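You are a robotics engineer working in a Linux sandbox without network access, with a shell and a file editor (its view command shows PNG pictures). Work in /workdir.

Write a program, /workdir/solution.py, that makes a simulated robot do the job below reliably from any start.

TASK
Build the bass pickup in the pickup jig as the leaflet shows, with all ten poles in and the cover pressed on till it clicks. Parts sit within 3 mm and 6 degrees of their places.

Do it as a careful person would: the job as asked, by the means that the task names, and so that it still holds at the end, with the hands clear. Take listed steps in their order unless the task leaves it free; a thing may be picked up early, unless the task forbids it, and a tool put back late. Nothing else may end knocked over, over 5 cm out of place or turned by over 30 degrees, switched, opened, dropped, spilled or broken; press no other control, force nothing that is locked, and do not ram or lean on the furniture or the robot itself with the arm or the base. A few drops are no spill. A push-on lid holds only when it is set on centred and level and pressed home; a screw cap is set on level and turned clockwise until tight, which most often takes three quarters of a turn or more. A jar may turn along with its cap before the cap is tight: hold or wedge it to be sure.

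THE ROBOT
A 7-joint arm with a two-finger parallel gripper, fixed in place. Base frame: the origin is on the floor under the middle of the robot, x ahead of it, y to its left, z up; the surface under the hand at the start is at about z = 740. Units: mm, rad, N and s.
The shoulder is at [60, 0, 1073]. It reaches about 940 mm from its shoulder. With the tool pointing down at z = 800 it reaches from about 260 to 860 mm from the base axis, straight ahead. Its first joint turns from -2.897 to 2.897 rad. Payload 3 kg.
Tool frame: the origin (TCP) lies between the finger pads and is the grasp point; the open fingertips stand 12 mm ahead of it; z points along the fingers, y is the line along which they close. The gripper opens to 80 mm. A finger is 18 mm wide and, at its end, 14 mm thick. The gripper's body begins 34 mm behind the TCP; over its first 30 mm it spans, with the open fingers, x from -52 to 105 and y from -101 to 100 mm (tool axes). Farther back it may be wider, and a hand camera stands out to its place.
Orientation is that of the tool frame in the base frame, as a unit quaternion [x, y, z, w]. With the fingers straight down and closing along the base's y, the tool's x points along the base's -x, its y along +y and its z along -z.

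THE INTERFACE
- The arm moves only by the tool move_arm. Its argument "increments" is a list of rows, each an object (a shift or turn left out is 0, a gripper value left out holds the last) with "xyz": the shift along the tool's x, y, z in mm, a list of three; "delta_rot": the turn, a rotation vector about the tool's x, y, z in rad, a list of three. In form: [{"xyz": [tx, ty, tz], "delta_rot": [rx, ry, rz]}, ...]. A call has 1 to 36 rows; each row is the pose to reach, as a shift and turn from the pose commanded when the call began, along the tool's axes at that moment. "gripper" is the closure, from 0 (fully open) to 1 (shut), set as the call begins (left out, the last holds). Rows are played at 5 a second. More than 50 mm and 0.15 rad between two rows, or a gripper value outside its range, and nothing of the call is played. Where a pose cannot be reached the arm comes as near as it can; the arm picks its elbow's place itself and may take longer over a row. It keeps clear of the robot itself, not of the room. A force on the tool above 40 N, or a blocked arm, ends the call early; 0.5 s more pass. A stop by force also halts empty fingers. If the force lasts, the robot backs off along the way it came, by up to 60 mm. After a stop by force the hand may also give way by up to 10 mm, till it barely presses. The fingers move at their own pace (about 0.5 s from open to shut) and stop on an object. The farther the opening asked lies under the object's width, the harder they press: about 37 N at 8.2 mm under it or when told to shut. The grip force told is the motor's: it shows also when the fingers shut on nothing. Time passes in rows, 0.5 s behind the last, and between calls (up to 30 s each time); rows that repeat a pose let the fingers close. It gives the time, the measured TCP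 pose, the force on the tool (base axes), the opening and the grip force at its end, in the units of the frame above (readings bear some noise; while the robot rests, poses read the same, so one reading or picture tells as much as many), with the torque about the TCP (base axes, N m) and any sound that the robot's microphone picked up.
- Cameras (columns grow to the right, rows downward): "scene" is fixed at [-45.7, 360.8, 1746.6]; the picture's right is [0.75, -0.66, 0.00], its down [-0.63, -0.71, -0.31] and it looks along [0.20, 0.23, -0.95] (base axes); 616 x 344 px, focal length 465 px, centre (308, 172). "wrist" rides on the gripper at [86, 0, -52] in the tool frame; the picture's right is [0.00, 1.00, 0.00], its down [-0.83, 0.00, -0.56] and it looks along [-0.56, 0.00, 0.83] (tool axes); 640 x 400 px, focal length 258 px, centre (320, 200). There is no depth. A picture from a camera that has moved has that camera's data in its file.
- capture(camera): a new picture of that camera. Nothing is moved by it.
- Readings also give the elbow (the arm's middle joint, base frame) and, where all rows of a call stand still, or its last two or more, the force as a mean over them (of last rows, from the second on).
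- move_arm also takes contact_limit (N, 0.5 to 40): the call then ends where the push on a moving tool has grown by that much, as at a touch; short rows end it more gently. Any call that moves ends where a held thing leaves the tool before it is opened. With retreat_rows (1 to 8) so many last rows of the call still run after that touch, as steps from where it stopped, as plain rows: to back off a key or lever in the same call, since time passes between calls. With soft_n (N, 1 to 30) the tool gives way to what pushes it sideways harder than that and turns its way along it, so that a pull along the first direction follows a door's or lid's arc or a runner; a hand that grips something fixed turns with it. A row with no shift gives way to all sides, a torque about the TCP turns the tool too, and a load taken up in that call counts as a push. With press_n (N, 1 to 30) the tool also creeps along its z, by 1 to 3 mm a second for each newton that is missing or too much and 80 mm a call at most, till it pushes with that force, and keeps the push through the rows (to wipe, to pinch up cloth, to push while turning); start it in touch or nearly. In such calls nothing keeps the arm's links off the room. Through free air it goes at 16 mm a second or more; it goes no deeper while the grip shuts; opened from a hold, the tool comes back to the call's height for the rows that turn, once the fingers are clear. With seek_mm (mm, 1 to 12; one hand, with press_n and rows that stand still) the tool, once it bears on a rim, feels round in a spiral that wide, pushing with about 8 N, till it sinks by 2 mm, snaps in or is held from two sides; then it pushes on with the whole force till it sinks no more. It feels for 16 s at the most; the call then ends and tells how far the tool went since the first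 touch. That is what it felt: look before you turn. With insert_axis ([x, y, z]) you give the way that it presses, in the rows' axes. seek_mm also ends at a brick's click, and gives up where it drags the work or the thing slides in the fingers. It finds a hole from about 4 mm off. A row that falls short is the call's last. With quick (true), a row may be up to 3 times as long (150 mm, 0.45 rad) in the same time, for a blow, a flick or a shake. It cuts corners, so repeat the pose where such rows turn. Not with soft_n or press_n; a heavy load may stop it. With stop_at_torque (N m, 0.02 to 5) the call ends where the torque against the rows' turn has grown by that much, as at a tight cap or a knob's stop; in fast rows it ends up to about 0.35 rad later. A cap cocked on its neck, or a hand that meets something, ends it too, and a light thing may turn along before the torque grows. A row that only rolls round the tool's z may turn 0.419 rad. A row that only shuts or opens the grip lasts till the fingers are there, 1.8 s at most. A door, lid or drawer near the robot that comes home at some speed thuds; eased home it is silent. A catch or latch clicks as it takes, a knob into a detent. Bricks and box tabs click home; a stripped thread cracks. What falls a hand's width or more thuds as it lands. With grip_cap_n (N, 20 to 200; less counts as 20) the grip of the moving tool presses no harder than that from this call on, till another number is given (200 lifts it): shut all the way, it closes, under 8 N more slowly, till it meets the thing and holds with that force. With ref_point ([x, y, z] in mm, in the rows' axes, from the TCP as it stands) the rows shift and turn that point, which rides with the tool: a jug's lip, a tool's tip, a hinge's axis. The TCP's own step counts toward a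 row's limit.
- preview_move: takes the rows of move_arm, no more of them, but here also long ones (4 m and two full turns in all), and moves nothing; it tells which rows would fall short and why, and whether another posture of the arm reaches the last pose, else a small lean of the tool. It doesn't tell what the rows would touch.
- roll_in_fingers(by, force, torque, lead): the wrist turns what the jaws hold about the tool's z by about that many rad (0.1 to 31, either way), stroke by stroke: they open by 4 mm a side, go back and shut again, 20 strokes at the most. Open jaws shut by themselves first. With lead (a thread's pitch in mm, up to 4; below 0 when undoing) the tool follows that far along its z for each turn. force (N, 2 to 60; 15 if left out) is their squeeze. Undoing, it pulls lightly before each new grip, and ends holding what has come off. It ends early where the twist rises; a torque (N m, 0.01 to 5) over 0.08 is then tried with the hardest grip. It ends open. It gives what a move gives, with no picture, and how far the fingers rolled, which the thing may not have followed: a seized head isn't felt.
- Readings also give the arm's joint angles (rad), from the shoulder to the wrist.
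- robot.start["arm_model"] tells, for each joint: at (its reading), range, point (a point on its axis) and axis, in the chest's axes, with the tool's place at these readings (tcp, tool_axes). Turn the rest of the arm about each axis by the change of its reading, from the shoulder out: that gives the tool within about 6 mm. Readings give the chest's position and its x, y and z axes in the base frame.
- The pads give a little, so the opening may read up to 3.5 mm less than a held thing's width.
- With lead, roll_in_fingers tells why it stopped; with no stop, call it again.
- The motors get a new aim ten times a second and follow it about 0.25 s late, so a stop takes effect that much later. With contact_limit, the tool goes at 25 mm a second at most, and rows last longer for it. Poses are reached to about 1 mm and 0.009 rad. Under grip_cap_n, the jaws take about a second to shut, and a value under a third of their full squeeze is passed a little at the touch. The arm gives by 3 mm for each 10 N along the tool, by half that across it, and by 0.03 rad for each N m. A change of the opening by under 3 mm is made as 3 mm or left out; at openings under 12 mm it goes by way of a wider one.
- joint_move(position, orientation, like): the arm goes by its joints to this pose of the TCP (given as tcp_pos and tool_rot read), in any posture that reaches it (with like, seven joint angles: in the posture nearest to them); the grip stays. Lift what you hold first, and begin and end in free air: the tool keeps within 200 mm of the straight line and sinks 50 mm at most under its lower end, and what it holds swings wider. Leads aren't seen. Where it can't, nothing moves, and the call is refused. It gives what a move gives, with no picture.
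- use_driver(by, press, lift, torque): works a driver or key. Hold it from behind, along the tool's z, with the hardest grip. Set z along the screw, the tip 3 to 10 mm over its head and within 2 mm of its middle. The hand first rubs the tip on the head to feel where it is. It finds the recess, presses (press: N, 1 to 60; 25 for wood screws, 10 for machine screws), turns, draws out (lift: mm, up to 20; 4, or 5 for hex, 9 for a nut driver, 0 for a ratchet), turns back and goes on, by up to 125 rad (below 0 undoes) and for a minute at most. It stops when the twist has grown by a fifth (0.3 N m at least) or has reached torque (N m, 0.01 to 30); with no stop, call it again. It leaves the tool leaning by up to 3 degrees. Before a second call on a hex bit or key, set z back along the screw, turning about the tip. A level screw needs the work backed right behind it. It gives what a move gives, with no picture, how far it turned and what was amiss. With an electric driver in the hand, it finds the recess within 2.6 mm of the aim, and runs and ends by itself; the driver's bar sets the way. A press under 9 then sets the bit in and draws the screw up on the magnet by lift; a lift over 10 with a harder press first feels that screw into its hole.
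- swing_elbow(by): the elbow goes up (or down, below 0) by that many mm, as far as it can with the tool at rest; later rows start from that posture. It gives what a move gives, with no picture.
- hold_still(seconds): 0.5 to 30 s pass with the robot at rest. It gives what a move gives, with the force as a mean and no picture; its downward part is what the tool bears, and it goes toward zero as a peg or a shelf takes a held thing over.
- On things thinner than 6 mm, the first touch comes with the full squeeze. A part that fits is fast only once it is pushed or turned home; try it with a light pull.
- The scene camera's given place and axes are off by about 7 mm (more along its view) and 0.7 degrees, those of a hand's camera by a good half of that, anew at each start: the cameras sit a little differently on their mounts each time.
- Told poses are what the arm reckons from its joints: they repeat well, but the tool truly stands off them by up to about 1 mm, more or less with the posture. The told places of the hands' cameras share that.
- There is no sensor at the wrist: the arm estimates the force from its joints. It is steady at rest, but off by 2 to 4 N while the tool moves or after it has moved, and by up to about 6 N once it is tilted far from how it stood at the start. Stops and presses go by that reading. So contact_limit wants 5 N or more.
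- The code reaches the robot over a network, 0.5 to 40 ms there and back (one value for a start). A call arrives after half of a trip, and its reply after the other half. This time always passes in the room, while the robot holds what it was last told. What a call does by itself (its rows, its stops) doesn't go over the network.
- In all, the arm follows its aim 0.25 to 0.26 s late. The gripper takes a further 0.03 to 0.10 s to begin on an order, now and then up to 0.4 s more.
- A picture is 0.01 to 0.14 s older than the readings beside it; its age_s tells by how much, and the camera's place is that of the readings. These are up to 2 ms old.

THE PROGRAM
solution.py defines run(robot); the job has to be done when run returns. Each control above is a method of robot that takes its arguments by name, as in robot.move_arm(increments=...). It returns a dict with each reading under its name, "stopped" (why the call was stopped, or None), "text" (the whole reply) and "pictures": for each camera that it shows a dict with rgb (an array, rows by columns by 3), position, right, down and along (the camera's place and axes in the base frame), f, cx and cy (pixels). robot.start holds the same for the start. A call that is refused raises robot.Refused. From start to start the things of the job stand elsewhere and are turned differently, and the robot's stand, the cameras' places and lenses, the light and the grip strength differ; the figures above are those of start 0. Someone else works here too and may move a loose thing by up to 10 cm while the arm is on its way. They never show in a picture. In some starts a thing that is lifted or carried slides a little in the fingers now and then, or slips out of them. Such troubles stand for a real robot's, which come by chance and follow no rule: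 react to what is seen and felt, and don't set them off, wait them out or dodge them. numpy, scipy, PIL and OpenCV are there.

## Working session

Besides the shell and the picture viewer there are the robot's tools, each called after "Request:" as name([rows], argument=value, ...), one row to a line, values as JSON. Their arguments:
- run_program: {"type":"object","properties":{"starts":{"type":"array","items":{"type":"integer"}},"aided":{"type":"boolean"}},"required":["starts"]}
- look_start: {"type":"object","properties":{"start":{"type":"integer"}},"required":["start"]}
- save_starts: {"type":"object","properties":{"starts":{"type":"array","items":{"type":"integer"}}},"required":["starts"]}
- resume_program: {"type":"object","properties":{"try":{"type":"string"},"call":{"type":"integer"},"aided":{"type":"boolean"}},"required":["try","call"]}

Start 0 reads:
clock: 0.0
tcp_pos: [393.8, 283.5, 1007.2]
tool_rot: [-0.002, 1.0, 0.001, 0.001]
ft_force: [0.0, 0.0, 0.0]
wrist_torque: [0.0, 0.0, 0.0]
grip_width: 80.1
grip_force: 0.1
joint angles: [0.688, -0.244, 0.016, 2.52, 0.005, 0.866, 0.696]
elbow: [62.1, 2.8, 1400.0]
chest position: [0.1, 0.1, 1073.1]
chest axes: [[1.0, 0.0, 0.0], [0.0, 1.0, 0.0], [0.0, 0.0, 1.0]]
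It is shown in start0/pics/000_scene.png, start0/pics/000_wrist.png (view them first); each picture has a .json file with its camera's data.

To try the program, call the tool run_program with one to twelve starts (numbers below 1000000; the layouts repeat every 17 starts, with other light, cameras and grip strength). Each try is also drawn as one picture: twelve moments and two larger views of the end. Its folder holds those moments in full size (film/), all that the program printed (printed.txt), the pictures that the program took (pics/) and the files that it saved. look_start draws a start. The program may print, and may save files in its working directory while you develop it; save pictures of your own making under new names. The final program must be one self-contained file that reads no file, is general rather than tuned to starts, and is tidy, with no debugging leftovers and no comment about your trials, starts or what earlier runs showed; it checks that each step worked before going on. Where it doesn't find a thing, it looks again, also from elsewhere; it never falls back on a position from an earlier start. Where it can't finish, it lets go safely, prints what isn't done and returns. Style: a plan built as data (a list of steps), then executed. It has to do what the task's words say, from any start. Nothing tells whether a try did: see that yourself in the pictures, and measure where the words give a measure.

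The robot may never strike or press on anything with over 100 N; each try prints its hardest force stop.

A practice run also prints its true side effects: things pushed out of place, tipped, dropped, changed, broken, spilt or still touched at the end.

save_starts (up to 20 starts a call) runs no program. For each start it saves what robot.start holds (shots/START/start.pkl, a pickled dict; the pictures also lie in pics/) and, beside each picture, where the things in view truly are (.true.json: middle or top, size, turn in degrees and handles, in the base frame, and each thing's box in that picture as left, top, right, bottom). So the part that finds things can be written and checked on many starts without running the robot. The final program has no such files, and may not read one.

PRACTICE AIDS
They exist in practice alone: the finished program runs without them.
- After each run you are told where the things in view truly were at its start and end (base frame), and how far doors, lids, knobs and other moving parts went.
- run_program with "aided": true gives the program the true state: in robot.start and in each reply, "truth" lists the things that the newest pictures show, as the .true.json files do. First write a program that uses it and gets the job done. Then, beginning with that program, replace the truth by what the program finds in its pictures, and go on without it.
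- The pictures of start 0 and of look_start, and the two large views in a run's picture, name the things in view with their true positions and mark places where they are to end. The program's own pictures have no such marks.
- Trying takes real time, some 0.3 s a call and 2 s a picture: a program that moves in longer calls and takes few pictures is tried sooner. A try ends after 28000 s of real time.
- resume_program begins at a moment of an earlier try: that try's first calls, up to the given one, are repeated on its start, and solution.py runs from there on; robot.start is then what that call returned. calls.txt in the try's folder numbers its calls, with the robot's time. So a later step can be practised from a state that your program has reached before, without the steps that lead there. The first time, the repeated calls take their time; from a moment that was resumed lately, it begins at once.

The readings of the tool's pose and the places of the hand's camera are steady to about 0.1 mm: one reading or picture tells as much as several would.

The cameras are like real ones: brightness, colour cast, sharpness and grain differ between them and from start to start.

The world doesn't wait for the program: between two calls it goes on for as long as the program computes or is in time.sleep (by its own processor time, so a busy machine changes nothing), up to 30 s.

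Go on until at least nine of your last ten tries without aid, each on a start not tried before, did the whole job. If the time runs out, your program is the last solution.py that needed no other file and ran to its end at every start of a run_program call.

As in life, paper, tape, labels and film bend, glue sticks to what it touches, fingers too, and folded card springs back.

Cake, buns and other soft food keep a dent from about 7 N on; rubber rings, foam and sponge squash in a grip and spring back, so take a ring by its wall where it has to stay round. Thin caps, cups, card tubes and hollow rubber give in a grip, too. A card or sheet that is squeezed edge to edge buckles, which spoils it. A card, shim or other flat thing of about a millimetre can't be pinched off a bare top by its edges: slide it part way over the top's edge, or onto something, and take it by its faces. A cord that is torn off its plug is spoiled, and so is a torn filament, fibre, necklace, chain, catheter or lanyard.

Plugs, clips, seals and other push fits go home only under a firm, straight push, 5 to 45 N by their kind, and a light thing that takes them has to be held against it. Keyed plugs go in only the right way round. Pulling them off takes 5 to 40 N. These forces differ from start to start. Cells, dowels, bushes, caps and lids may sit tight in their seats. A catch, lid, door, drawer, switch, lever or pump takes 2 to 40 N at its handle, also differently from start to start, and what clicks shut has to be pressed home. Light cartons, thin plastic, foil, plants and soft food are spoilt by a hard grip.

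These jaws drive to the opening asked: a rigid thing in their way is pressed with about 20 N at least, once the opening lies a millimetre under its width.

```bash
cd /workdir; ls -laR . | head -50; cat start0/pics/*.json; nproc; python3 -V
```

```text
.:
total 16
drwxr-xr-x  4 agent agent 4096 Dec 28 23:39 .
drwxr-xr-x 22 root  root  4096 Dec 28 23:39 ..
drwxr-xr-x  2 agent agent 4096 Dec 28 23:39 pics
drwxr-xr-x  3 agent agent 4096 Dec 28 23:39 start0

./pics:
total 8
drwxr-xr-x 2 agent agent 4096 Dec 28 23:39 .
drwxr-xr-x 4 agent agent 4096 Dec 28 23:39 ..

./start0:
total 12
drwxr-xr-x 3 agent agent 4096 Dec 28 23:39 .
drwxr-xr-x 4 agent agent 4096 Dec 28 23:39 ..
drwxr-xr-x 2 agent agent 4096 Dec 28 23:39 pics

./start0/pics:
total 648
drwxr-xr-x 2 agent agent   4096 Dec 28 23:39 .
drwxr-xr-x 3 agent agent   4096 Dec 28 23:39 ..
-rw-r--r-- 1 agent agent    195 Jan  1  1970 000_scene.json
-rw-r--r-- 1 agent agent 340446 Jan  1  1970 000_scene.png
-rw-r--r-- 1 agent agent    193 Jan  1  1970 000_wrist.json
-rw-r--r-- 1 agent agent 300662 Jan  1  1970 000_wrist.png
{"position": [-45.7, 360.8, 1746.6], "right": [0.7488, -0.6628, 0.0], "down": [-0.6311, -0.713, -0.3055], "along": [0.2025, 0.2288, -0.9522], "f": 465.2, "cx": 308.0, "cy": 172.0, "age_s": 0.086}{"position": [307.1, 283.2, 1059.5], "right": [-0.0038, 1.0, 0.0016], "down": [0.8261, 0.0021, 0.5635], "along": [0.5634, 0.0034, -0.8261], "f": 257.5, "cx": 320.0, "cy": 200.0, "age_s": 0.039}2
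Python 3.13.15
```

View /workdir/start0/pics/000_scene.png

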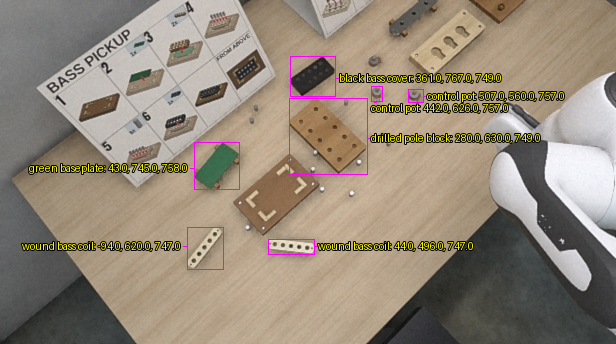

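View /workdir/start0/pics/000_wrist.png

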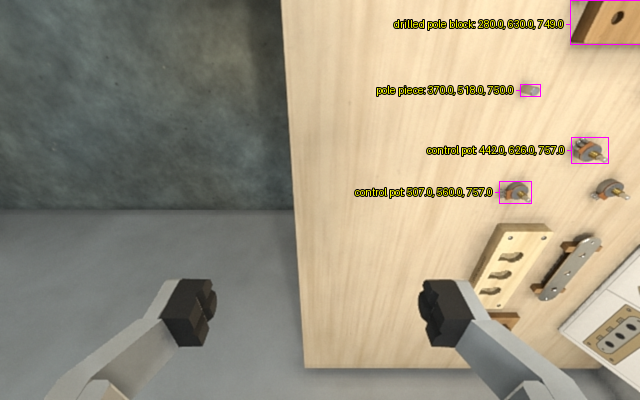

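Request:
save_starts(starts=[0,1,2,3,4,5,6,7,8,9,10,11,12,13,14,15,16])

```text
shots/0: start.pkl, pics/000_scene.true.json, pics/000_wrist.true.json
shots/1: start.pkl, pics/000_scene.true.json, pics/000_wrist.true.json
shots/2: start.pkl, pics/000_scene.true.json, pics/000_wrist.true.json
shots/3: start.pkl, pics/000_scene.true.json, pics/000_wrist.true.json
shots/4: start.pkl, pics/000_scene.true.json, pics/000_wrist.true.json
shots/5: start.pkl, pics/000_scene.true.json, pics/000_wrist.true.json
shots/6: start.pkl, pics/000_scene.true.json, pics/000_wrist.true.json
shots/7: start.pkl, pics/000_scene.true.json, pics/000_wrist.true.json
shots/8: start.pkl, pics/000_scene.true.json, pics/000_wrist.true.json
shots/9: start.pkl, pics/000_scene.true.json, pics/000_wrist.true.json
shots/10: start.pkl, pics/000_scene.true.json, pics/000_wrist.true.json
shots/11: start.pkl, pics/000_scene.true.json, pics/000_wrist.true.json
shots/12: start.pkl, pics/000_scene.true.json, pics/000_wrist.true.json
shots/13: start.pkl, pics/000_scene.true.json, pics/000_wrist.true.json
shots/14: start.pkl, pics/000_scene.true.json, pics/000_wrist.true.json
shots/15: start.pkl, pics/000_scene.true.json, pics/000_wrist.true.json
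shots/16: start.pkl, pics/000_scene.true.json, pics/000_wrist.true.json
```

Request:
look_start(start=1)

```text
clock: 0.0
tcp_pos: [147.5, 378.9, 1009.9]
tool_rot: [0.0, 1.0, -0.001, -0.001]
ft_force: [0.0, 0.0, 0.0]
wrist_torque: [0.0, 0.0, 0.0]
grip_width: 80.0
grip_force: 0.0
joint angles: [1.314, -0.405, 0.028, 2.66, 0.016, 0.887, 1.332]
elbow: [44.8, -46.1, 1396.1]
chest position: [0.2, -0.0, 1072.9]
chest axes: [[1.0, 0.0, 0.0], [0.0, 1.0, 0.0], [0.0, 0.0, 1.0]]
pictures: runs/002_start1/pics/000_scene.png, runs/002_start1/pics/000_wrist.png
```

```bash
cd /workdir; ls -R shots/0 runs; cat shots/0/pics/000_scene.true.json; echo; cat shots/0/pics/000_wrist.true.json; python3 -c "
import pickle
d=pickle.load(open('shots/0/start.pkl','rb'))
for k,v in d.items():
    if k=='pictures':
        for c,p in v.items(): print(c,{a:(b if a!='rgb' else b.shape) for a,b in p.items()})
    else: print(k,repr(v))
"; pip list 2>/dev/null
```

```text
runs:
002_start1

runs/002_start1:
pics

runs/002_start1/pics:
000_scene.json
000_scene.png
000_wrist.json
000_wrist.png

shots/0:
pics
start.pkl

shots/0/pics:
000_scene.json
000_scene.png
000_scene.true.json
000_wrist.json
000_wrist.png
000_wrist.true.json
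{"time_s": 0.0, "things": [{"name": "green baseplate", "centre": [43.0, 745.0, 758.0], "size": [104.0, 50.0, 8.0], "yaw": 11.0, "tilt": 0, "foot_top_z": [754.0, 762.0], "box": [194, 142, 239, 189]}, {"name": "wound bass coil", "centre": [-94.0, 620.0, 747.0], "size": [98.0, 22.0, 15.0], "yaw": -169.0, "tilt": 0, "foot_top_z": [740.0, 755.0], "box": [187, 227, 223, 269]}, {"name": "wound bass coil", "centre": [44.0, 496.0, 747.0], "size": [98.0, 22.0, 15.0], "yaw": 131.0, "tilt": 0, "foot_top_z": [740.0, 755.0], "box": [268, 239, 314, 254]}, {"name": "pole piece", "centre": [370.0, 518.0, 750.0], "size": [10.0, 10.0, 20.0], "yaw": -46.0, "tilt": 0, "foot_top_z": [740.0, 760.0]}, {"name": "black bass cover", "centre": [361.0, 767.0, 749.0], "size": [104.0, 50.0, 17.0], "yaw": 176.0, "tilt": 0, "foot_top_z": [740.0, 757.0], "box": [290, 56, 335, 96]}, {"name": "control pot", "centre": [507.0, 560.0, 757.0], "size": [24.0, 34.0, 34.0], "yaw": 20.0, "tilt": 0, "foot_top_z": [740.0, 773.0], "box": [408, 89, 423, 102]}, {"name": "control pot", "centre": [442.0, 626.0, 757.0], "size": [24.0, 34.0, 34.0], "yaw": -35.0, "tilt": 0, "foot_top_z": [740.0, 773.0], "box": [371, 86, 382, 101]}, {"name": "drilled pole block", "centre": [280.0, 630.0, 749.0], "size": [90.0, 170.0, 18.0], "yaw": 0.0, "tilt": 0, "foot_top_z": [740.0, 758.0], "box": [289, 98, 367, 174]}]}
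{"time_s": 0.0, "things": [{"name": "green baseplate", "centre": [43.0, 745.0, 758.0], "size": [104.0, 50.0, 8.0], "yaw": 11.0, "tilt": 0, "foot_top_z": [754.0, 762.0]}, {"name": "wound bass coil", "centre": [-94.0, 620.0, 747.0], "size": [98.0, 22.0, 15.0], "yaw": -169.0, "tilt": 0, "foot_top_z": [740.0, 755.0]}, {"name": "wound bass coil", "centre": [44.0, 496.0, 747.0], "size": [98.0, 22.0, 15.0], "yaw": 131.0, "tilt": 0, "foot_top_z": [740.0, 755.0]}, {"name": "pole piece", "centre": [370.0, 518.0, 750.0], "size": [10.0, 10.0, 20.0], "yaw": -46.0, "tilt": 0, "foot_top_z": [740.0, 760.0], "box": [520, 84, 540, 96]}, {"name": "black bass cover", "centre": [361.0, 767.0, 749.0], "size": [104.0, 50.0, 17.0], "yaw": 176.0, "tilt": 0, "foot_top_z": [740.0, 757.0]}, {"name": "control pot", "centre": [507.0, 560.0, 757.0], "size": [24.0, 34.0, 34.0], "yaw": 20.0, "tilt": 0, "foot_top_z": [740.0, 773.0], "box": [499, 181, 531, 203]}, {"name": "control pot", "centre": [442.0, 626.0, 757.0], "size": [24.0, 34.0, 34.0], "yaw": -35.0, "tilt": 0, "foot_top_z": [740.0, 773.0], "box": [571, 137, 608, 163]}, {"name": "drilled pole block", "centre": [280.0, 630.0, 749.0], "size": [90.0, 170.0, 18.0], "yaw": 0.0, "tilt": 0, "foot_top_z": [740.0, 758.0], "box": [570, 0, 640, 44]}]}stopped None
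text 'clock: 0.0\ntcp_pos: [393.8, 283.5, 1007.2]\ntool_rot: [-0.002, 1.0, 0.001, 0.001]\nft_force: [0.0, 0.0, 0.0]\nwrist_torque: [0.0, 0.0, 0.0]\ngrip_width: 80.1\ngrip_force: 0.1\njoint angles: [0.688, -0.244, 0.016, 2.52, 0.005, 0.866, 0.696]\nelbow: [62.1, 2.8, 1400.0]\nchest position: [0.1, 0.1, 1073.1]\nchest axes: [[1.0, 0.0, 0.0], [0.0, 1.0, 0.0], [0.0, 0.0, 1.0]]'
clock 0.0
tcp_pos [393.8, 283.5, 1007.2]
tool_rot [-0.002, 1.0, 0.001, 0.001]
ft_force [0.0, 0.0, 0.0]
wrist_torque [0.0, 0.0, 0.0]
grip_width 80.1
grip_force 0.1
joint angles [0.688, -0.244, 0.016, 2.52, 0.005, 0.866, 0.696]
elbow [62.1, 2.8, 1400.0]
chest position [0.1, 0.1, 1073.1]
chest axes [[1.0, 0.0, 0.0], [0.0, 1.0, 0.0], [0.0, 0.0, 1.0]]
scene {'position': array([ -45.7,  360.8, 1746.6]), 'right': array([ 0.7488, -0.6628,  0.    ]), 'down': array([-0.6311, -0.713 , -0.3055]), 'along': array([ 0.2025,  0.2288, -0.9522]), 'f': 465.2, 'cx': 308.0, 'cy': 172.0, 'age_s': 0.086, 'rgb': (344, 616, 3)}
wrist {'position': array([ 307.1,  283.2, 1059.5]), 'right': array([-0.0038,  1.    ,  0.0016]), 'down': array([0.8261, 0.0021, 0.5635]), 'along': array([ 0.5634,  0.0034, -0.8261]), 'f': 257.5, 'cx': 320.0, 'cy': 200.0, 'age_s': 0.039, 'rgb': (400, 640, 3)}
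arm_model {'at': [0.68731, -0.24522, 0.01606, 2.51956, 0.00541, 0.86533, 0.69639], 'range': [[-2.86234, 2.86234], [-1.72788, 1.72788], [-2.86234, 2.86234], [0.10472, 3.03687], [-2.86234, 2.86234], [-0.57596, 3.12414], [-3.64774, 2.07694]], 'point': [[60.0, 0.0, 0.0], [60.0, 0.0, 0.0], [0.7, -48.7, 306.6], [61.7, 3.1, 326.6], [326.3, 226.3, 141.0], [326.3, 226.3, 141.0], [393.8, 283.1, 34.2]], 'axis': [[0.0, 0.0, 1.0], [-0.6344, 0.773, 0.0], [-0.1876, -0.154, 0.9701], [-0.6464, 0.763, -0.0039], [0.5834, 0.4909, -0.647], [-0.6437, 0.7653, 0.0002], [0.0012, 0.0013, -1.0]], 'slides': [False, False, False, False, False, False, False], 'tcp': [393.9, 283.3, -65.8], 'tool_axes': [[-1.0, -0.0029, -0.0013], [-0.0029, 1.0, 0.0013], [0.0012, 0.0013, -1.0]]}
```

View /workdir/runs/002_start1/pics/000_scene.png

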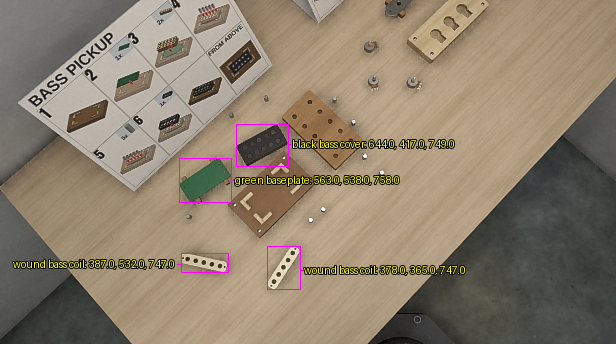

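View /workdir/runs/002_start1/pics/000_wrist.png

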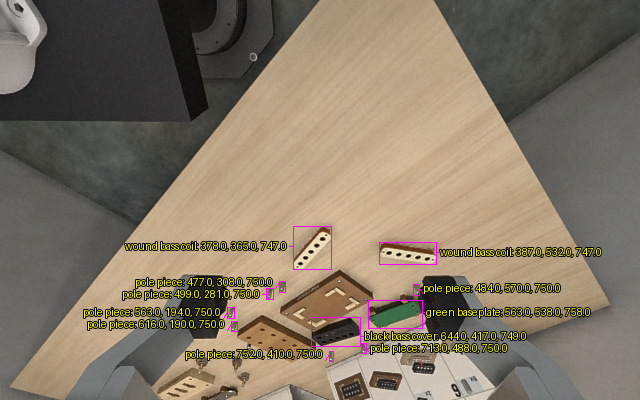

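```bash
cd /workdir; mkdir -p tmp; cat > montage.py <<'E'
import pickle,numpy as np,cv2,json
ims=[];ws=[]
for s in range(17):
    d=pickle.load(open(f'shots/{s}/start.pkl','rb'))
    a=d['scene']['rgb'].copy(); cv2.putText(a,str(s),(5,335),0,0.8,(255,0,0),2); ims.append(a)
    a=d['wrist']['rgb'].copy(); cv2.putText(a,str(s),(5,335),0,0.8,(255,0,0),2); ws.append(a)
    print(s,d['tcp_pos'],d['tool_rot'],d['joint angles'],d['scene']['position'],d['scene']['along'],d['scene']['f'],d['wrist']['f'],d['scene']['rgb'].shape,d['wrist']['rgb'].shape, d['chest position'])
    t=json.load(open(f'shots/{s}/pics/000_scene.true.json'))
    for x in t['things']:
        if 'pot' not in x['name']: print('     ',x['name'],x['centre'],x['size'],x['yaw'],x['tilt'])
ims.append(ims[0]*0)
for k in range(3):
    cv2.imwrite(f'tmp/m{k}.png',np.vstack([np.hstack(ims[6*k+2*i:6*k+2*i+2]) for i in range(3)])[...,::-1])
E
python3 montage.py
```

```text
Traceback (most recent call last):
  File "/workdir/montage.py", line 5, in <module>
    a=d['scene']['rgb'].copy(); cv2.putText(a,str(s),(5,335),0,0.8,(255,0,0),2); ims.append(a)
      ~^^^^^^^^^
KeyError: 'scene'
```

View /workdir/tmp/m0.png

```text
The path /workdir/tmp/m0.png does not exist. Please provide a valid path.
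```

View /workdir/tmp/m1.png

```text
The path /workdir/tmp/m1.png does not exist. Please provide a valid path.
```

View /workdir/tmp/m2.png

```text
The path /workdir/tmp/m2.png does not exist. Please provide a valid path.
```

```bash
cd /workdir; sed -i "s/d\['scene'\]/d['pictures']['scene']/g; s/d\['wrist'\]/d['pictures']['wrist']/g" montage.py; python3 montage.py; python3 -c "
import cv2,scipy,numpy;print(cv2.__version__,scipy.__version__,numpy.__version__)
import importlib
for m in ['matplotlib','sklearn','skimage','torch','numba']:
    print(m, importlib.util.find_spec(m) is not None)"
```

```text
0 [393.8, 283.5, 1007.2] [-0.002, 1.0, 0.001, 0.001] [0.688, -0.244, 0.016, 2.52, 0.005, 0.866, 0.696] [ -45.7  360.8 1746.6] [ 0.2025  0.2288 -0.9522] 465.2 257.5 (344, 616, 3) (400, 640, 3) [0.1, 0.1, 1073.1]
      green baseplate [43.0, 745.0, 758.0] [104.0, 50.0, 8.0] 11.0 0
      wound bass coil [-94.0, 620.0, 747.0] [98.0, 22.0, 15.0] -169.0 0
      wound bass coil [44.0, 496.0, 747.0] [98.0, 22.0, 15.0] 131.0 0
      pole piece [370.0, 518.0, 750.0] [10.0, 10.0, 20.0] -46.0 0
      black bass cover [361.0, 767.0, 749.0] [104.0, 50.0, 17.0] 176.0 0
      drilled pole block [280.0, 630.0, 749.0] [90.0, 170.0, 18.0] 0.0 0
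1 [147.5, 378.9, 1009.9] [0.0, 1.0, -0.001, -0.001] [1.314, -0.405, 0.028, 2.66, 0.016, 0.887, 1.332] [ 368.1  298.2 1727.6] [ 2.095e-01  4.000e-04 -9.778e-01] 459.7 257.5 (344, 616, 3) (400, 640, 3) [0.2, -0.0, 1072.9]
      green baseplate [563.0, 538.0, 758.0] [104.0, 50.0, 8.0] -55.0 0
      wound bass coil [378.0, 365.0, 747.0] [98.0, 22.0, 15.0] 147.0 0
      wound bass coil [387.0, 532.0, 747.0] [98.0, 22.0, 15.0] -102.0 0
      pole piece [484.0, 570.0, 750.0] [10.0, 10.0, 20.0] 63.0 0
      pole piece [477.0, 308.0, 750.0] [10.0, 10.0, 20.0] 46.0 0
      pole piece [616.0, 190.0, 750.0] [10.0, 10.0, 20.0] 148.0 0
      pole piece [563.0, 194.0, 750.0] [10.0, 10.0, 20.0] 94.0 0
      pole piece [752.0, 410.0, 750.0] [10.0, 10.0, 20.0] -162.0 0
      pole piece [713.0, 488.0, 750.0] [10.0, 10.0, 20.0] 35.0 0
      pole piece [499.0, 281.0, 750.0] [10.0, 10.0, 20.0] -54.0 0
      black bass cover [644.0, 417.0, 749.0] [104.0, 50.0, 17.0] -60.0 0
2 [476.2, -93.5, 1013.4] [0.0, 1.0, 0.0, 0.001] [-0.019, -0.295, -0.201, 2.545, -0.075, 0.887, -0.164] [ 401.6  -81.2 1722.1] [ 0.2533 -0.0993 -0.9623] 446.3 257.5 (344, 616, 3) (400, 640, 3) [0.1, -0.1, 1073.3]
      green baseplate [591.0, 40.0, 758.0] [104.0, 50.0, 8.0] -124.0 0
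      wound bass coil [406.0, -220.0, 747.0] [98.0, 22.0, 15.0] 155.0 0
      wound bass coil [393.0, -96.0, 747.0] [98.0, 22.0, 15.0] 10.0 0
      pole piece [562.0, -270.0, 750.0] [10.0, 10.0, 20.0] -105.0 0
      pole piece [499.0, -375.0, 750.0] [10.0, 10.0, 20.0] 128.0 0
      pole piece [579.0, -402.0, 750.0] [10.0, 10.0, 20.0] 39.0 0
      pole piece [654.0, -384.0, 750.0] [10.0, 10.0, 20.0] -21.0 0
      pole piece [612.0, -247.0, 750.0] [10.0, 10.0, 20.0] 38.0 0
      pole piece [740.0, -407.0, 750.0] [10.0, 10.0, 20.0] -32.0 0
      pole piece [587.0, -277.0, 750.0] [10.0, 10.0, 20.0] -112.0 0
      pole piece [642.0, -422.0, 750.0] [10.0, 10.0, 20.0] -40.0 0
      pole piece [582.0, -41.0, 750.0] [10.0, 10.0, 20.0] 46.0 0
      black bass cover [733.0, -105.0, 749.0] [104.0, 50.0, 17.0] -80.0 0
      baseplate rest [591.0, 40.0, 747.0] [82.0, 68.0, 14.0] -124.0 0
      drilled pole block [630.0, -330.0, 749.0] [90.0, 170.0, 18.0] -90.0 0
3 [406.7, 12.9, 1008.4] [0.0, 1.0, 0.0, 0.0] [0.03, -0.552, 0.007, 2.78, 0.005, 0.913, 0.033] [ 133.7 -639.3 1348.9] [ 0.4914  0.6634 -0.5643] 472.6 257.5 (344, 616, 3) (400, 640, 3) [0.1, -0.0, 1072.9]
      green baseplate [751.0, 71.0, 758.0] [104.0, 50.0, 8.0] -84.0 0
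      wound bass coil [691.0, 232.0, 747.0] [98.0, 22.0, 15.0] 93.0 0
      wound bass coil [494.0, 89.0, 747.0] [98.0, 22.0, 15.0] -165.0 0
      pole piece [655.0, -349.0, 750.0] [10.0, 10.0, 20.0] -29.0 0
      pole piece [795.0, -247.0, 750.0] [10.0, 10.0, 20.0] 40.0 0
      pole piece [724.0, -132.0, 750.0] [10.0, 10.0, 20.0] 22.0 0
      pole piece [511.0, -242.0, 750.0] [10.0, 10.0, 20.0] 107.0 0
      pole piece [529.0, -310.0, 750.0] [10.0, 10.0, 20.0] 91.0 0
      pole piece [474.0, -185.0, 750.0] [10.0, 10.0, 20.0] -28.0 0
      pole piece [471.0, -130.0, 750.0] [10.0, 10.0, 20.0] -121.0 0
      pole piece [733.0, -234.0, 750.0] [10.0, 10.0, 20.0] 97.0 0
      pole piece [483.0, -273.0, 750.0] [10.0, 10.0, 20.0] -92.0 0
      pole piece [673.0, 36.0, 750.0] [10.0, 10.0, 20.0] 39.0 0
      black bass cover [431.0, -20.0, 749.0] [104.0, 50.0, 17.0] 38.0 0
      drilled pole block [630.0, -230.0, 749.0] [90.0, 170.0, 18.0] -90.0 0
      baseplate rest [751.0, 71.0, 747.0] [82.0, 68.0, 14.0] -84.0 0
4 [-181.9, 522.9, 1027.9] [0.001, 1.0, 0.0, -0.001] [2.225, 0.129, -0.229, 2.025, 0.037, 0.99, 1.979] [  11.7  379.  1711.6] [ 0.2493  0.1959 -0.9484] 452.9 257.5 (344, 616, 3) (400, 640, 3) [0.1, -0.1, 1073.0]
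      green baseplate [68.0, 720.0, 758.0] [104.0, 50.0, 8.0] 1.0 0
      wound bass coil [6.0, 525.0, 747.0] [98.0, 22.0, 15.0] 174.0 0
      wound bass coil [-59.0, 601.0, 747.0] [98.0, 22.0, 15.0] 25.0 0
      pole piece [288.0, 740.0, 750.0] [10.0, 10.0, 20.0] -19.0 0
      pole piece [422.0, 705.0, 750.0] [10.0, 10.0, 20.0] -150.0 0
      pole piece [163.0, 473.0, 750.0] [10.0, 10.0, 20.0] 21.0 0
      pole piece [228.0, 543.0, 750.0] [10.0, 10.0, 20.0] 139.0 0
      pole piece [388.0, 628.0, 745.0] [10.0, 10.0, 20.0] 108.0 90
      pole piece [210.0, 475.0, 750.0] [10.0, 10.0, 20.0] -47.0 0
      pole piece [436.0, 569.0, 750.0] [10.0, 10.0, 20.0] -177.0 0
      pole piece [109.0, 467.0, 750.0] [10.0, 10.0, 20.0] 43.0 0
      black bass cover [200.0, 699.0, 749.0] [104.0, 50.0, 17.0] -22.0 0
      baseplate rest [68.0, 720.0, 747.0] [82.0, 68.0, 14.0] 1.0 0
5 [374.1, 416.2, 995.5] [-0.001, 1.0, 0.0, 0.0] [0.916, 0.014, 0.009, 2.258, 0.0, 0.867, 0.923] [  77.6  392.9 1739.8] [-2.000e-04  1.976e-01 -9.803e-01] 417.1 257.5 (344, 616, 3) (400, 640, 3) [0.1, 0.0, 1072.9]
      green baseplate [-20.0, 737.0, 758.0] [104.0, 50.0, 8.0] 2.0 0
      wound bass coil [-150.0, 784.0, 747.0] [98.0, 22.0, 15.0] 171.0 0
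      wound bass coil [-143.0, 660.0, 747.0] [98.0, 22.0, 15.0] -95.0 0
      pole piece [299.0, 543.0, 750.0] [10.0, 10.0, 20.0] -159.0 0
      pole piece [338.0, 532.0, 750.0] [10.0, 10.0, 20.0] 90.0 0
      black bass cover [110.0, 754.0, 749.0] [104.0, 50.0, 17.0] -1.0 0
      drilled pole block [237.0, 669.0, 749.0] [90.0, 170.0, 18.0] -10.0 0
6 [192.4, 469.6, 1061.3] [0.001, 1.0, 0.001, -0.001] [1.292, -0.166, 0.003, 2.286, 0.002, 1.021, 1.297] [ 621.1 -267.7 1418.7] [-0.1078  0.7397 -0.6642] 435.5 257.5 (344, 616, 3) (400, 640, 3) [-0.1, -0.2, 1073.2]
      green baseplate [487.0, 575.0, 758.0] [104.0, 50.0, 8.0] -60.0 0
      wound bass coil [377.0, 348.0, 747.0] [98.0, 22.0, 15.0] 135.0 0
      wound bass coil [411.0, 473.0, 747.0] [98.0, 22.0, 15.0] 52.0 0
      pole piece [596.0, 312.0, 750.0] [10.0, 10.0, 20.0] 2.0 0
      pole piece [824.0, 322.0, 750.0] [10.0, 10.0, 20.0] 50.0 0
      pole piece [815.0, 368.0, 750.0] [10.0, 10.0, 20.0] 180.0 0
      pole piece [604.0, 576.0, 750.0] [10.0, 10.0, 20.0] 16.0 0
      pole piece [603.0, 138.0, 750.0] [10.0, 10.0, 20.0] -92.0 0
      pole piece [594.0, 199.0, 750.0] [10.0, 10.0, 20.0] -45.0 0
      pole piece [464.0, 383.0, 750.0] [10.0, 10.0, 20.0] -133.0 0
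      pole piece [672.0, 361.0, 750.0] [10.0, 10.0, 20.0] 0.0 0
      pole piece [643.0, 371.0, 750.0] [10.0, 10.0, 20.0] -106.0 0
      pole piece [743.0, 412.0, 750.0] [10.0, 10.0, 20.0] 53.0 0
      black bass cover [649.0, 487.0, 749.0] [104.0, 50.0, 17.0] -54.0 0
      baseplate rest [487.0, 575.0, 747.0] [82.0, 68.0, 14.0] -60.0 0
7 [126.7, 472.5, 1076.5] [0.0, 1.0, 0.0, 0.0] [1.326, -0.213, 0.099, 2.295, 0.024, 1.059, 1.412] [ 525.8   73.2 1703.4] [-0.0609  0.3427 -0.9375] 468.8 257.5 (344, 616, 3) (400, 640, 3) [0.1, 0.1, 1073.0]
      green baseplate [500.0, 574.0, 758.0] [104.0, 50.0, 8.0] -64.0 0
      wound bass coil [440.0, 323.0, 747.0] [98.0, 22.0, 15.0] 114.0 0
      wound bass coil [267.0, 416.0, 747.0] [98.0, 22.0, 15.0] -144.0 0
      pole piece [371.0, 391.0, 750.0] [10.0, 10.0, 20.0] 21.0 0
      pole piece [493.0, 343.0, 750.0] [10.0, 10.0, 20.0] 91.0 0
      pole piece [579.0, 293.0, 750.0] [10.0, 10.0, 20.0] 114.0 0
      pole piece [464.0, 477.0, 750.0] [10.0, 10.0, 20.0] 26.0 0
      pole piece [800.0, 273.0, 750.0] [10.0, 10.0, 20.0] -138.0 0
      pole piece [773.0, 349.0, 750.0] [10.0, 10.0, 20.0] 0.0 0
      pole piece [556.0, 257.0, 750.0] [10.0, 10.0, 20.0] -116.0 0
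      pole piece [526.0, 488.0, 750.0] [10.0, 10.0, 20.0] 95.0 0
      pole piece [726.0, 388.0, 745.0] [10.0, 10.0, 20.0] 123.0 90
      black bass cover [648.0, 467.0, 749.0] [104.0, 50.0, 17.0] -42.0 0
8 [501.1, 209.4, 1026.2] [0.0, 1.0, 0.0, 0.0] [0.44, -0.122, 0.003, 2.335, 0.0, 0.929, 0.443] [ 405.5  -46.8 1692.8] [ 0.2375 -0.048  -0.9702] 442.7 257.5 (344, 616, 3) (400, 640, 3) [0.0, 0.1, 1072.9]
      green baseplate [767.0, -76.0, 758.0] [104.0, 50.0, 8.0] -105.0 0
      wound bass coil [467.0, -161.0, 747.0] [98.0, 22.0, 15.0] -26.0 0
      wound bass coil [447.0, -72.0, 747.0] [98.0, 22.0, 15.0] -161.0 0
      pole piece [774.0, -177.0, 750.0] [10.0, 10.0, 20.0] -73.0 0
      pole piece [719.0, -170.0, 750.0] [10.0, 10.0, 20.0] 1.0 0
      pole piece [515.0, 49.0, 750.0] [10.0, 10.0, 20.0] -162.0 0
      pole piece [785.0, 32.0, 750.0] [10.0, 10.0, 20.0] 166.0 0
      pole piece [793.0, -211.0, 750.0] [10.0, 10.0, 20.0] 131.0 0
      pole piece [667.0, -41.0, 750.0] [10.0, 10.0, 20.0] 81.0 0
      pole piece [658.0, -386.0, 750.0] [10.0, 10.0, 20.0] -159.0 0
      pole piece [752.0, -259.0, 750.0] [10.0, 10.0, 20.0] -72.0 0
      black bass cover [703.0, 124.0, 749.0] [104.0, 50.0, 17.0] -84.0 0
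9 [-100.5, 429.6, 1015.7] [0.001, 1.0, 0.0, 0.0] [1.4, -0.225, 0.522, 2.442, 0.141, 0.901, 1.822] [  -2.6  401.9 1716. ] [ 0.1781  0.2448 -0.9531] 435.0 257.5 (344, 616, 3) (400, 640, 3) [0.0, -0.0, 1073.0]
      green baseplate [152.0, 750.0, 758.0] [104.0, 50.0, 8.0] -11.0 0
      wound bass coil [-41.0, 543.0, 747.0] [98.0, 22.0, 15.0] 84.0 0
      wound bass coil [-206.0, 624.0, 747.0] [98.0, 22.0, 15.0] -59.0 0
      pole piece [388.0, 614.0, 750.0] [10.0, 10.0, 20.0] -89.0 0
      pole piece [9.0, 611.0, 750.0] [10.0, 10.0, 20.0] -53.0 0
      pole piece [28.0, 661.0, 750.0] [10.0, 10.0, 20.0] -127.0 0
      pole piece [191.0, 502.0, 750.0] [10.0, 10.0, 20.0] -146.0 0
      pole piece [371.0, 524.0, 750.0] [10.0, 10.0, 20.0] 147.0 0
      pole piece [223.0, 600.0, 750.0] [10.0, 10.0, 20.0] 163.0 0
      pole piece [16.0, 534.0, 750.0] [10.0, 10.0, 20.0] -82.0 0
      pole piece [210.0, 549.0, 750.0] [10.0, 10.0, 20.0] 45.0 0
      black bass cover [94.0, 444.0, 749.0] [104.0, 50.0, 17.0] 4.0 0
10 [-143.9, 441.0, 1067.3] [0.0, 1.0, 0.0, 0.0] [1.738, -0.183, 0.257, 2.281, 0.054, 1.038, 1.963] [  49.1  294.4 1707.1] [ 0.196   0.2836 -0.9387] 441.7 257.5 (344, 616, 3) (400, 640, 3) [-0.0, -0.1, 1073.0]
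      green baseplate [85.0, 733.0, 758.0] [104.0, 50.0, 8.0] -21.0 0
      wound bass coil [69.0, 498.0, 747.0] [98.0, 22.0, 15.0] 7.0 0
      wound bass coil [-61.0, 636.0, 747.0] [98.0, 22.0, 15.0] -29.0 0
      pole piece [249.0, 516.0, 750.0] [10.0, 10.0, 20.0] 158.0 0
      pole piece [261.0, 467.0, 750.0] [10.0, 10.0, 20.0] 58.0 0
      pole piece [235.0, 471.0, 750.0] [10.0, 10.0, 20.0] 30.0 0
      pole piece [50.0, 578.0, 750.0] [10.0, 10.0, 20.0] 125.0 0
      pole piece [276.0, 560.0, 750.0] [10.0, 10.0, 20.0] -59.0 0
      pole piece [395.0, 521.0, 750.0] [10.0, 10.0, 20.0] -90.0 0
      pole piece [165.0, 667.0, 750.0] [10.0, 10.0, 20.0] -47.0 0
      pole piece [298.0, 485.0, 750.0] [10.0, 10.0, 20.0] 39.0 0
      black bass cover [210.0, 725.0, 749.0] [104.0, 50.0, 17.0] 0.0 0
11 [479.1, -17.0, 1064.4] [0.0, 1.0, 0.0, 0.0] [-0.021, -0.38, -0.019, 2.489, -0.007, 1.033, -0.035] [ 373.3  513.8 1676.6] [ 0.2254 -0.2539 -0.9406] 419.3 257.5 (344, 616, 3) (400, 640, 3) [-0.1, -0.1, 1073.1]
      green baseplate [737.0, 367.0, 758.0] [104.0, 50.0, 8.0] -87.0 0
      wound bass coil [727.0, 478.0, 747.0] [98.0, 22.0, 15.0] 31.0 0
      wound bass coil [518.0, 536.0, 747.0] [98.0, 22.0, 15.0] -71.0 0
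      pole piece [646.0, 189.0, 750.0] [10.0, 10.0, 20.0] 13.0 0
      pole piece [532.0, 94.0, 750.0] [10.0, 10.0, 20.0] 58.0 0
      pole piece [764.0, 147.0, 750.0] [10.0, 10.0, 20.0] 38.0 0
      pole piece [556.0, 195.0, 750.0] [10.0, 10.0, 20.0] -163.0 0
      pole piece [499.0, 126.0, 750.0] [10.0, 10.0, 20.0] -94.0 0
      pole piece [711.0, 218.0, 750.0] [10.0, 10.0, 20.0] 128.0 0
      pole piece [681.0, 235.0, 745.0] [10.0, 10.0, 20.0] 81.0 90
      pole piece [676.0, 307.0, 750.0] [10.0, 10.0, 20.0] 74.0 0
      pole piece [748.0, 35.0, 745.0] [10.0, 10.0, 20.0] 73.0 90
      pole piece [512.0, 223.0, 750.0] [10.0, 10.0, 20.0] 38.0 0
      black bass cover [449.0, 347.0, 749.0] [104.0, 50.0, 17.0] -45.0 0
12 [473.1, 106.9, 1046.8] [0.0, 1.0, 0.0, 0.0] [0.236, -0.337, 0.017, 2.496, 0.007, 0.983, 0.248] [ 421.2  168.4 1678.9] [ 0.1045  0.3875 -0.9159] 472.6 257.5 (344, 616, 3) (400, 640, 3) [-0.0, 0.0, 1073.0]
      green baseplate [527.0, 669.0, 758.0] [104.0, 50.0, 8.0] -58.0 0
      wound bass coil [324.0, 474.0, 747.0] [98.0, 22.0, 15.0] -65.0 0
      wound bass coil [386.0, 649.0, 747.0] [98.0, 22.0, 15.0] 75.0 0
      pole piece [404.0, 564.0, 750.0] [10.0, 10.0, 20.0] -44.0 0
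      pole piece [460.0, 368.0, 750.0] [10.0, 10.0, 20.0] 168.0 0
      pole piece [553.0, 351.0, 750.0] [10.0, 10.0, 20.0] 114.0 0
      pole piece [631.0, 465.0, 750.0] [10.0, 10.0, 20.0] 31.0 0
      pole piece [634.0, 262.0, 750.0] [10.0, 10.0, 20.0] 4.0 0
      pole piece [651.0, 602.0, 750.0] [10.0, 10.0, 20.0] 6.0 0
      pole piece [752.0, 410.0, 750.0] [10.0, 10.0, 20.0] -143.0 0
      pole piece [489.0, 381.0, 750.0] [10.0, 10.0, 20.0] 53.0 0
      pole piece [617.0, 639.0, 750.0] [10.0, 10.0, 20.0] -63.0 0
      pole piece [529.0, 286.0, 750.0] [10.0, 10.0, 20.0] 164.0 0
      black bass cover [600.0, 560.0, 749.0] [104.0, 50.0, 17.0] -35.0 0
13 [215.7, 330.9, 985.1] [0.001, 1.0, 0.0, 0.0] [1.115, -0.436, 0.017, 2.761, 0.01, 0.819, 1.124] [ -95.6  421.8 1713.7] [ 0.3187  0.2789 -0.9059] 472.6 257.5 (344, 616, 3) (400, 640, 3) [0.1, -0.2, 1073.1]
      green baseplate [75.0, 725.0, 758.0] [104.0, 50.0, 8.0] 0.0 0
      wound bass coil [124.0, 483.0, 747.0] [98.0, 22.0, 15.0] 168.0 0
      wound bass coil [-53.0, 735.0, 747.0] [98.0, 22.0, 15.0] -19.0 0
      pole piece [404.0, 739.0, 750.0] [10.0, 10.0, 20.0] 102.0 0
      pole piece [366.0, 728.0, 750.0] [10.0, 10.0, 20.0] 39.0 0
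      pole piece [374.0, 514.0, 750.0] [10.0, 10.0, 20.0] 93.0 0
      pole piece [272.0, 687.0, 750.0] [10.0, 10.0, 20.0] -44.0 0
      pole piece [317.0, 539.0, 750.0] [10.0, 10.0, 20.0] 84.0 0
      pole piece [418.0, 766.0, 750.0] [10.0, 10.0, 20.0] 114.0 0
      pole piece [365.0, 478.0, 750.0] [10.0, 10.0, 20.0] 2.0 0
      pole piece [236.0, 467.0, 750.0] [10.0, 10.0, 20.0] -76.0 0
      pole piece [407.0, 644.0, 750.0] [10.0, 10.0, 20.0] 90.0 0
      black bass cover [199.0, 718.0, 749.0] [104.0, 50.0, 17.0] 151.0 0
      drilled pole block [330.0, 630.0, 749.0] [90.0, 170.0, 18.0] 0.0 0
14 [168.4, 388.5, 1034.0] [0.0, 1.0, -0.001, 0.0] [1.272, -0.394, 0.026, 2.583, 0.012, 0.955, 1.29] [ 208.6  489.4 1650.1] [ 0.4107 -0.1358 -0.9016] 417.4 257.5 (344, 616, 3) (400, 640, 3) [0.1, -0.0, 1072.9]
      green baseplate [507.0, 605.0, 758.0] [104.0, 50.0, 8.0] -32.0 0
      wound bass coil [411.0, 293.0, 747.0] [98.0, 22.0, 15.0] 43.0 0
      wound bass coil [412.0, 577.0, 747.0] [98.0, 22.0, 15.0] -59.0 0
      pole piece [725.0, 466.0, 750.0] [10.0, 10.0, 20.0] 167.0 0
      pole piece [409.0, 503.0, 750.0] [10.0, 10.0, 20.0] -86.0 0
      pole piece [789.0, 318.0, 750.0] [10.0, 10.0, 20.0] 3.0 0
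      pole piece [675.0, 244.0, 750.0] [10.0, 10.0, 20.0] -130.0 0
      pole piece [557.0, 231.0, 750.0] [10.0, 10.0, 20.0] 55.0 0
      pole piece [757.0, 264.0, 750.0] [10.0, 10.0, 20.0] 57.0 0
      pole piece [544.0, 267.0, 750.0] [10.0, 10.0, 20.0] -55.0 0
      pole piece [428.0, 509.0, 745.0] [10.0, 10.0, 20.0] -140.0 90
      pole piece [414.0, 405.0, 750.0] [10.0, 10.0, 20.0] 107.0 0
      black bass cover [630.0, 480.0, 749.0] [104.0, 50.0, 17.0] -104.0 0
15 [270.6, 362.4, 1030.0] [0.0, 1.0, 0.0, 0.0] [1.031, -0.339, 0.014, 2.545, 0.005, 0.935, 1.04] [ 207.1  314.8 1739.4] [ 0.2499  0.2205 -0.9428] 472.6 257.5 (344, 616, 3) (400, 640, 3) [0.0, -0.1, 1073.0]
      green baseplate [396.0, 648.0, 758.0] [104.0, 50.0, 8.0] -67.0 0
      wound bass coil [209.0, 443.0, 747.0] [98.0, 22.0, 15.0] 44.0 0
      wound bass coil [237.0, 703.0, 747.0] [98.0, 22.0, 15.0] 138.0 0
      pole piece [684.0, 440.0, 750.0] [10.0, 10.0, 20.0] -72.0 0
      pole piece [437.0, 361.0, 750.0] [10.0, 10.0, 20.0] 170.0 0
      pole piece [456.0, 282.0, 750.0] [10.0, 10.0, 20.0] 165.0 0
      pole piece [266.0, 491.0, 750.0] [10.0, 10.0, 20.0] 72.0 0
      pole piece [525.0, 424.0, 750.0] [10.0, 10.0, 20.0] 67.0 0
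      pole piece [484.0, 547.0, 750.0] [10.0, 10.0, 20.0] -130.0 0
      pole piece [627.0, 547.0, 750.0] [10.0, 10.0, 20.0] 170.0 0
      pole piece [602.0, 330.0, 750.0] [10.0, 10.0, 20.0] 140.0 0
      pole piece [708.0, 392.0, 750.0] [10.0, 10.0, 20.0] 169.0 0
      pole piece [467.0, 391.0, 750.0] [10.0, 10.0, 20.0] -58.0 0
      black bass cover [326.0, 384.0, 749.0] [104.0, 50.0, 17.0] -178.0 0
      drilled pole block [573.0, 389.0, 749.0] [90.0, 170.0, 18.0] -45.0 0
      baseplate rest [396.0, 648.0, 747.0] [82.0, 68.0, 14.0] -67.0 0
16 [-49.7, 407.5, 987.3] [0.0, 1.0, 0.0, 0.0] [1.286, -0.3, 0.553, 2.587, 0.213, 0.826, 1.674] [ 248.5  390.5 1700.9] [-0.0893  0.2627 -0.9607] 441.8 257.5 (344, 616, 3) (400, 640, 3) [0.1, -0.1, 1073.0]
      green baseplate [113.0, 713.0, 758.0] [104.0, 50.0, 8.0] 4.0 0
      wound bass coil [47.0, 607.0, 747.0] [98.0, 22.0, 15.0] -120.0 0
      wound bass coil [-115.0, 570.0, 747.0] [98.0, 22.0, 15.0] 153.0 0
      pole piece [223.0, 755.0, 750.0] [10.0, 10.0, 20.0] -118.0 0
      pole piece [448.0, 651.0, 750.0] [10.0, 10.0, 20.0] -61.0 0
      pole piece [183.0, 770.0, 750.0] [10.0, 10.0, 20.0] 139.0 0
      pole piece [134.0, 547.0, 750.0] [10.0, 10.0, 20.0] -81.0 0
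      pole piece [428.0, 498.0, 750.0] [10.0, 10.0, 20.0] 100.0 0
      black bass cover [163.0, 449.0, 749.0] [104.0, 50.0, 17.0] 115.0 0
      baseplate rest [113.0, 713.0, 747.0] [82.0, 68.0, 14.0] 4.0 0
4.12.0 1.16.1 2.3.5
matplotlib False
sklearn False
skimage False
torch False
numba False
```

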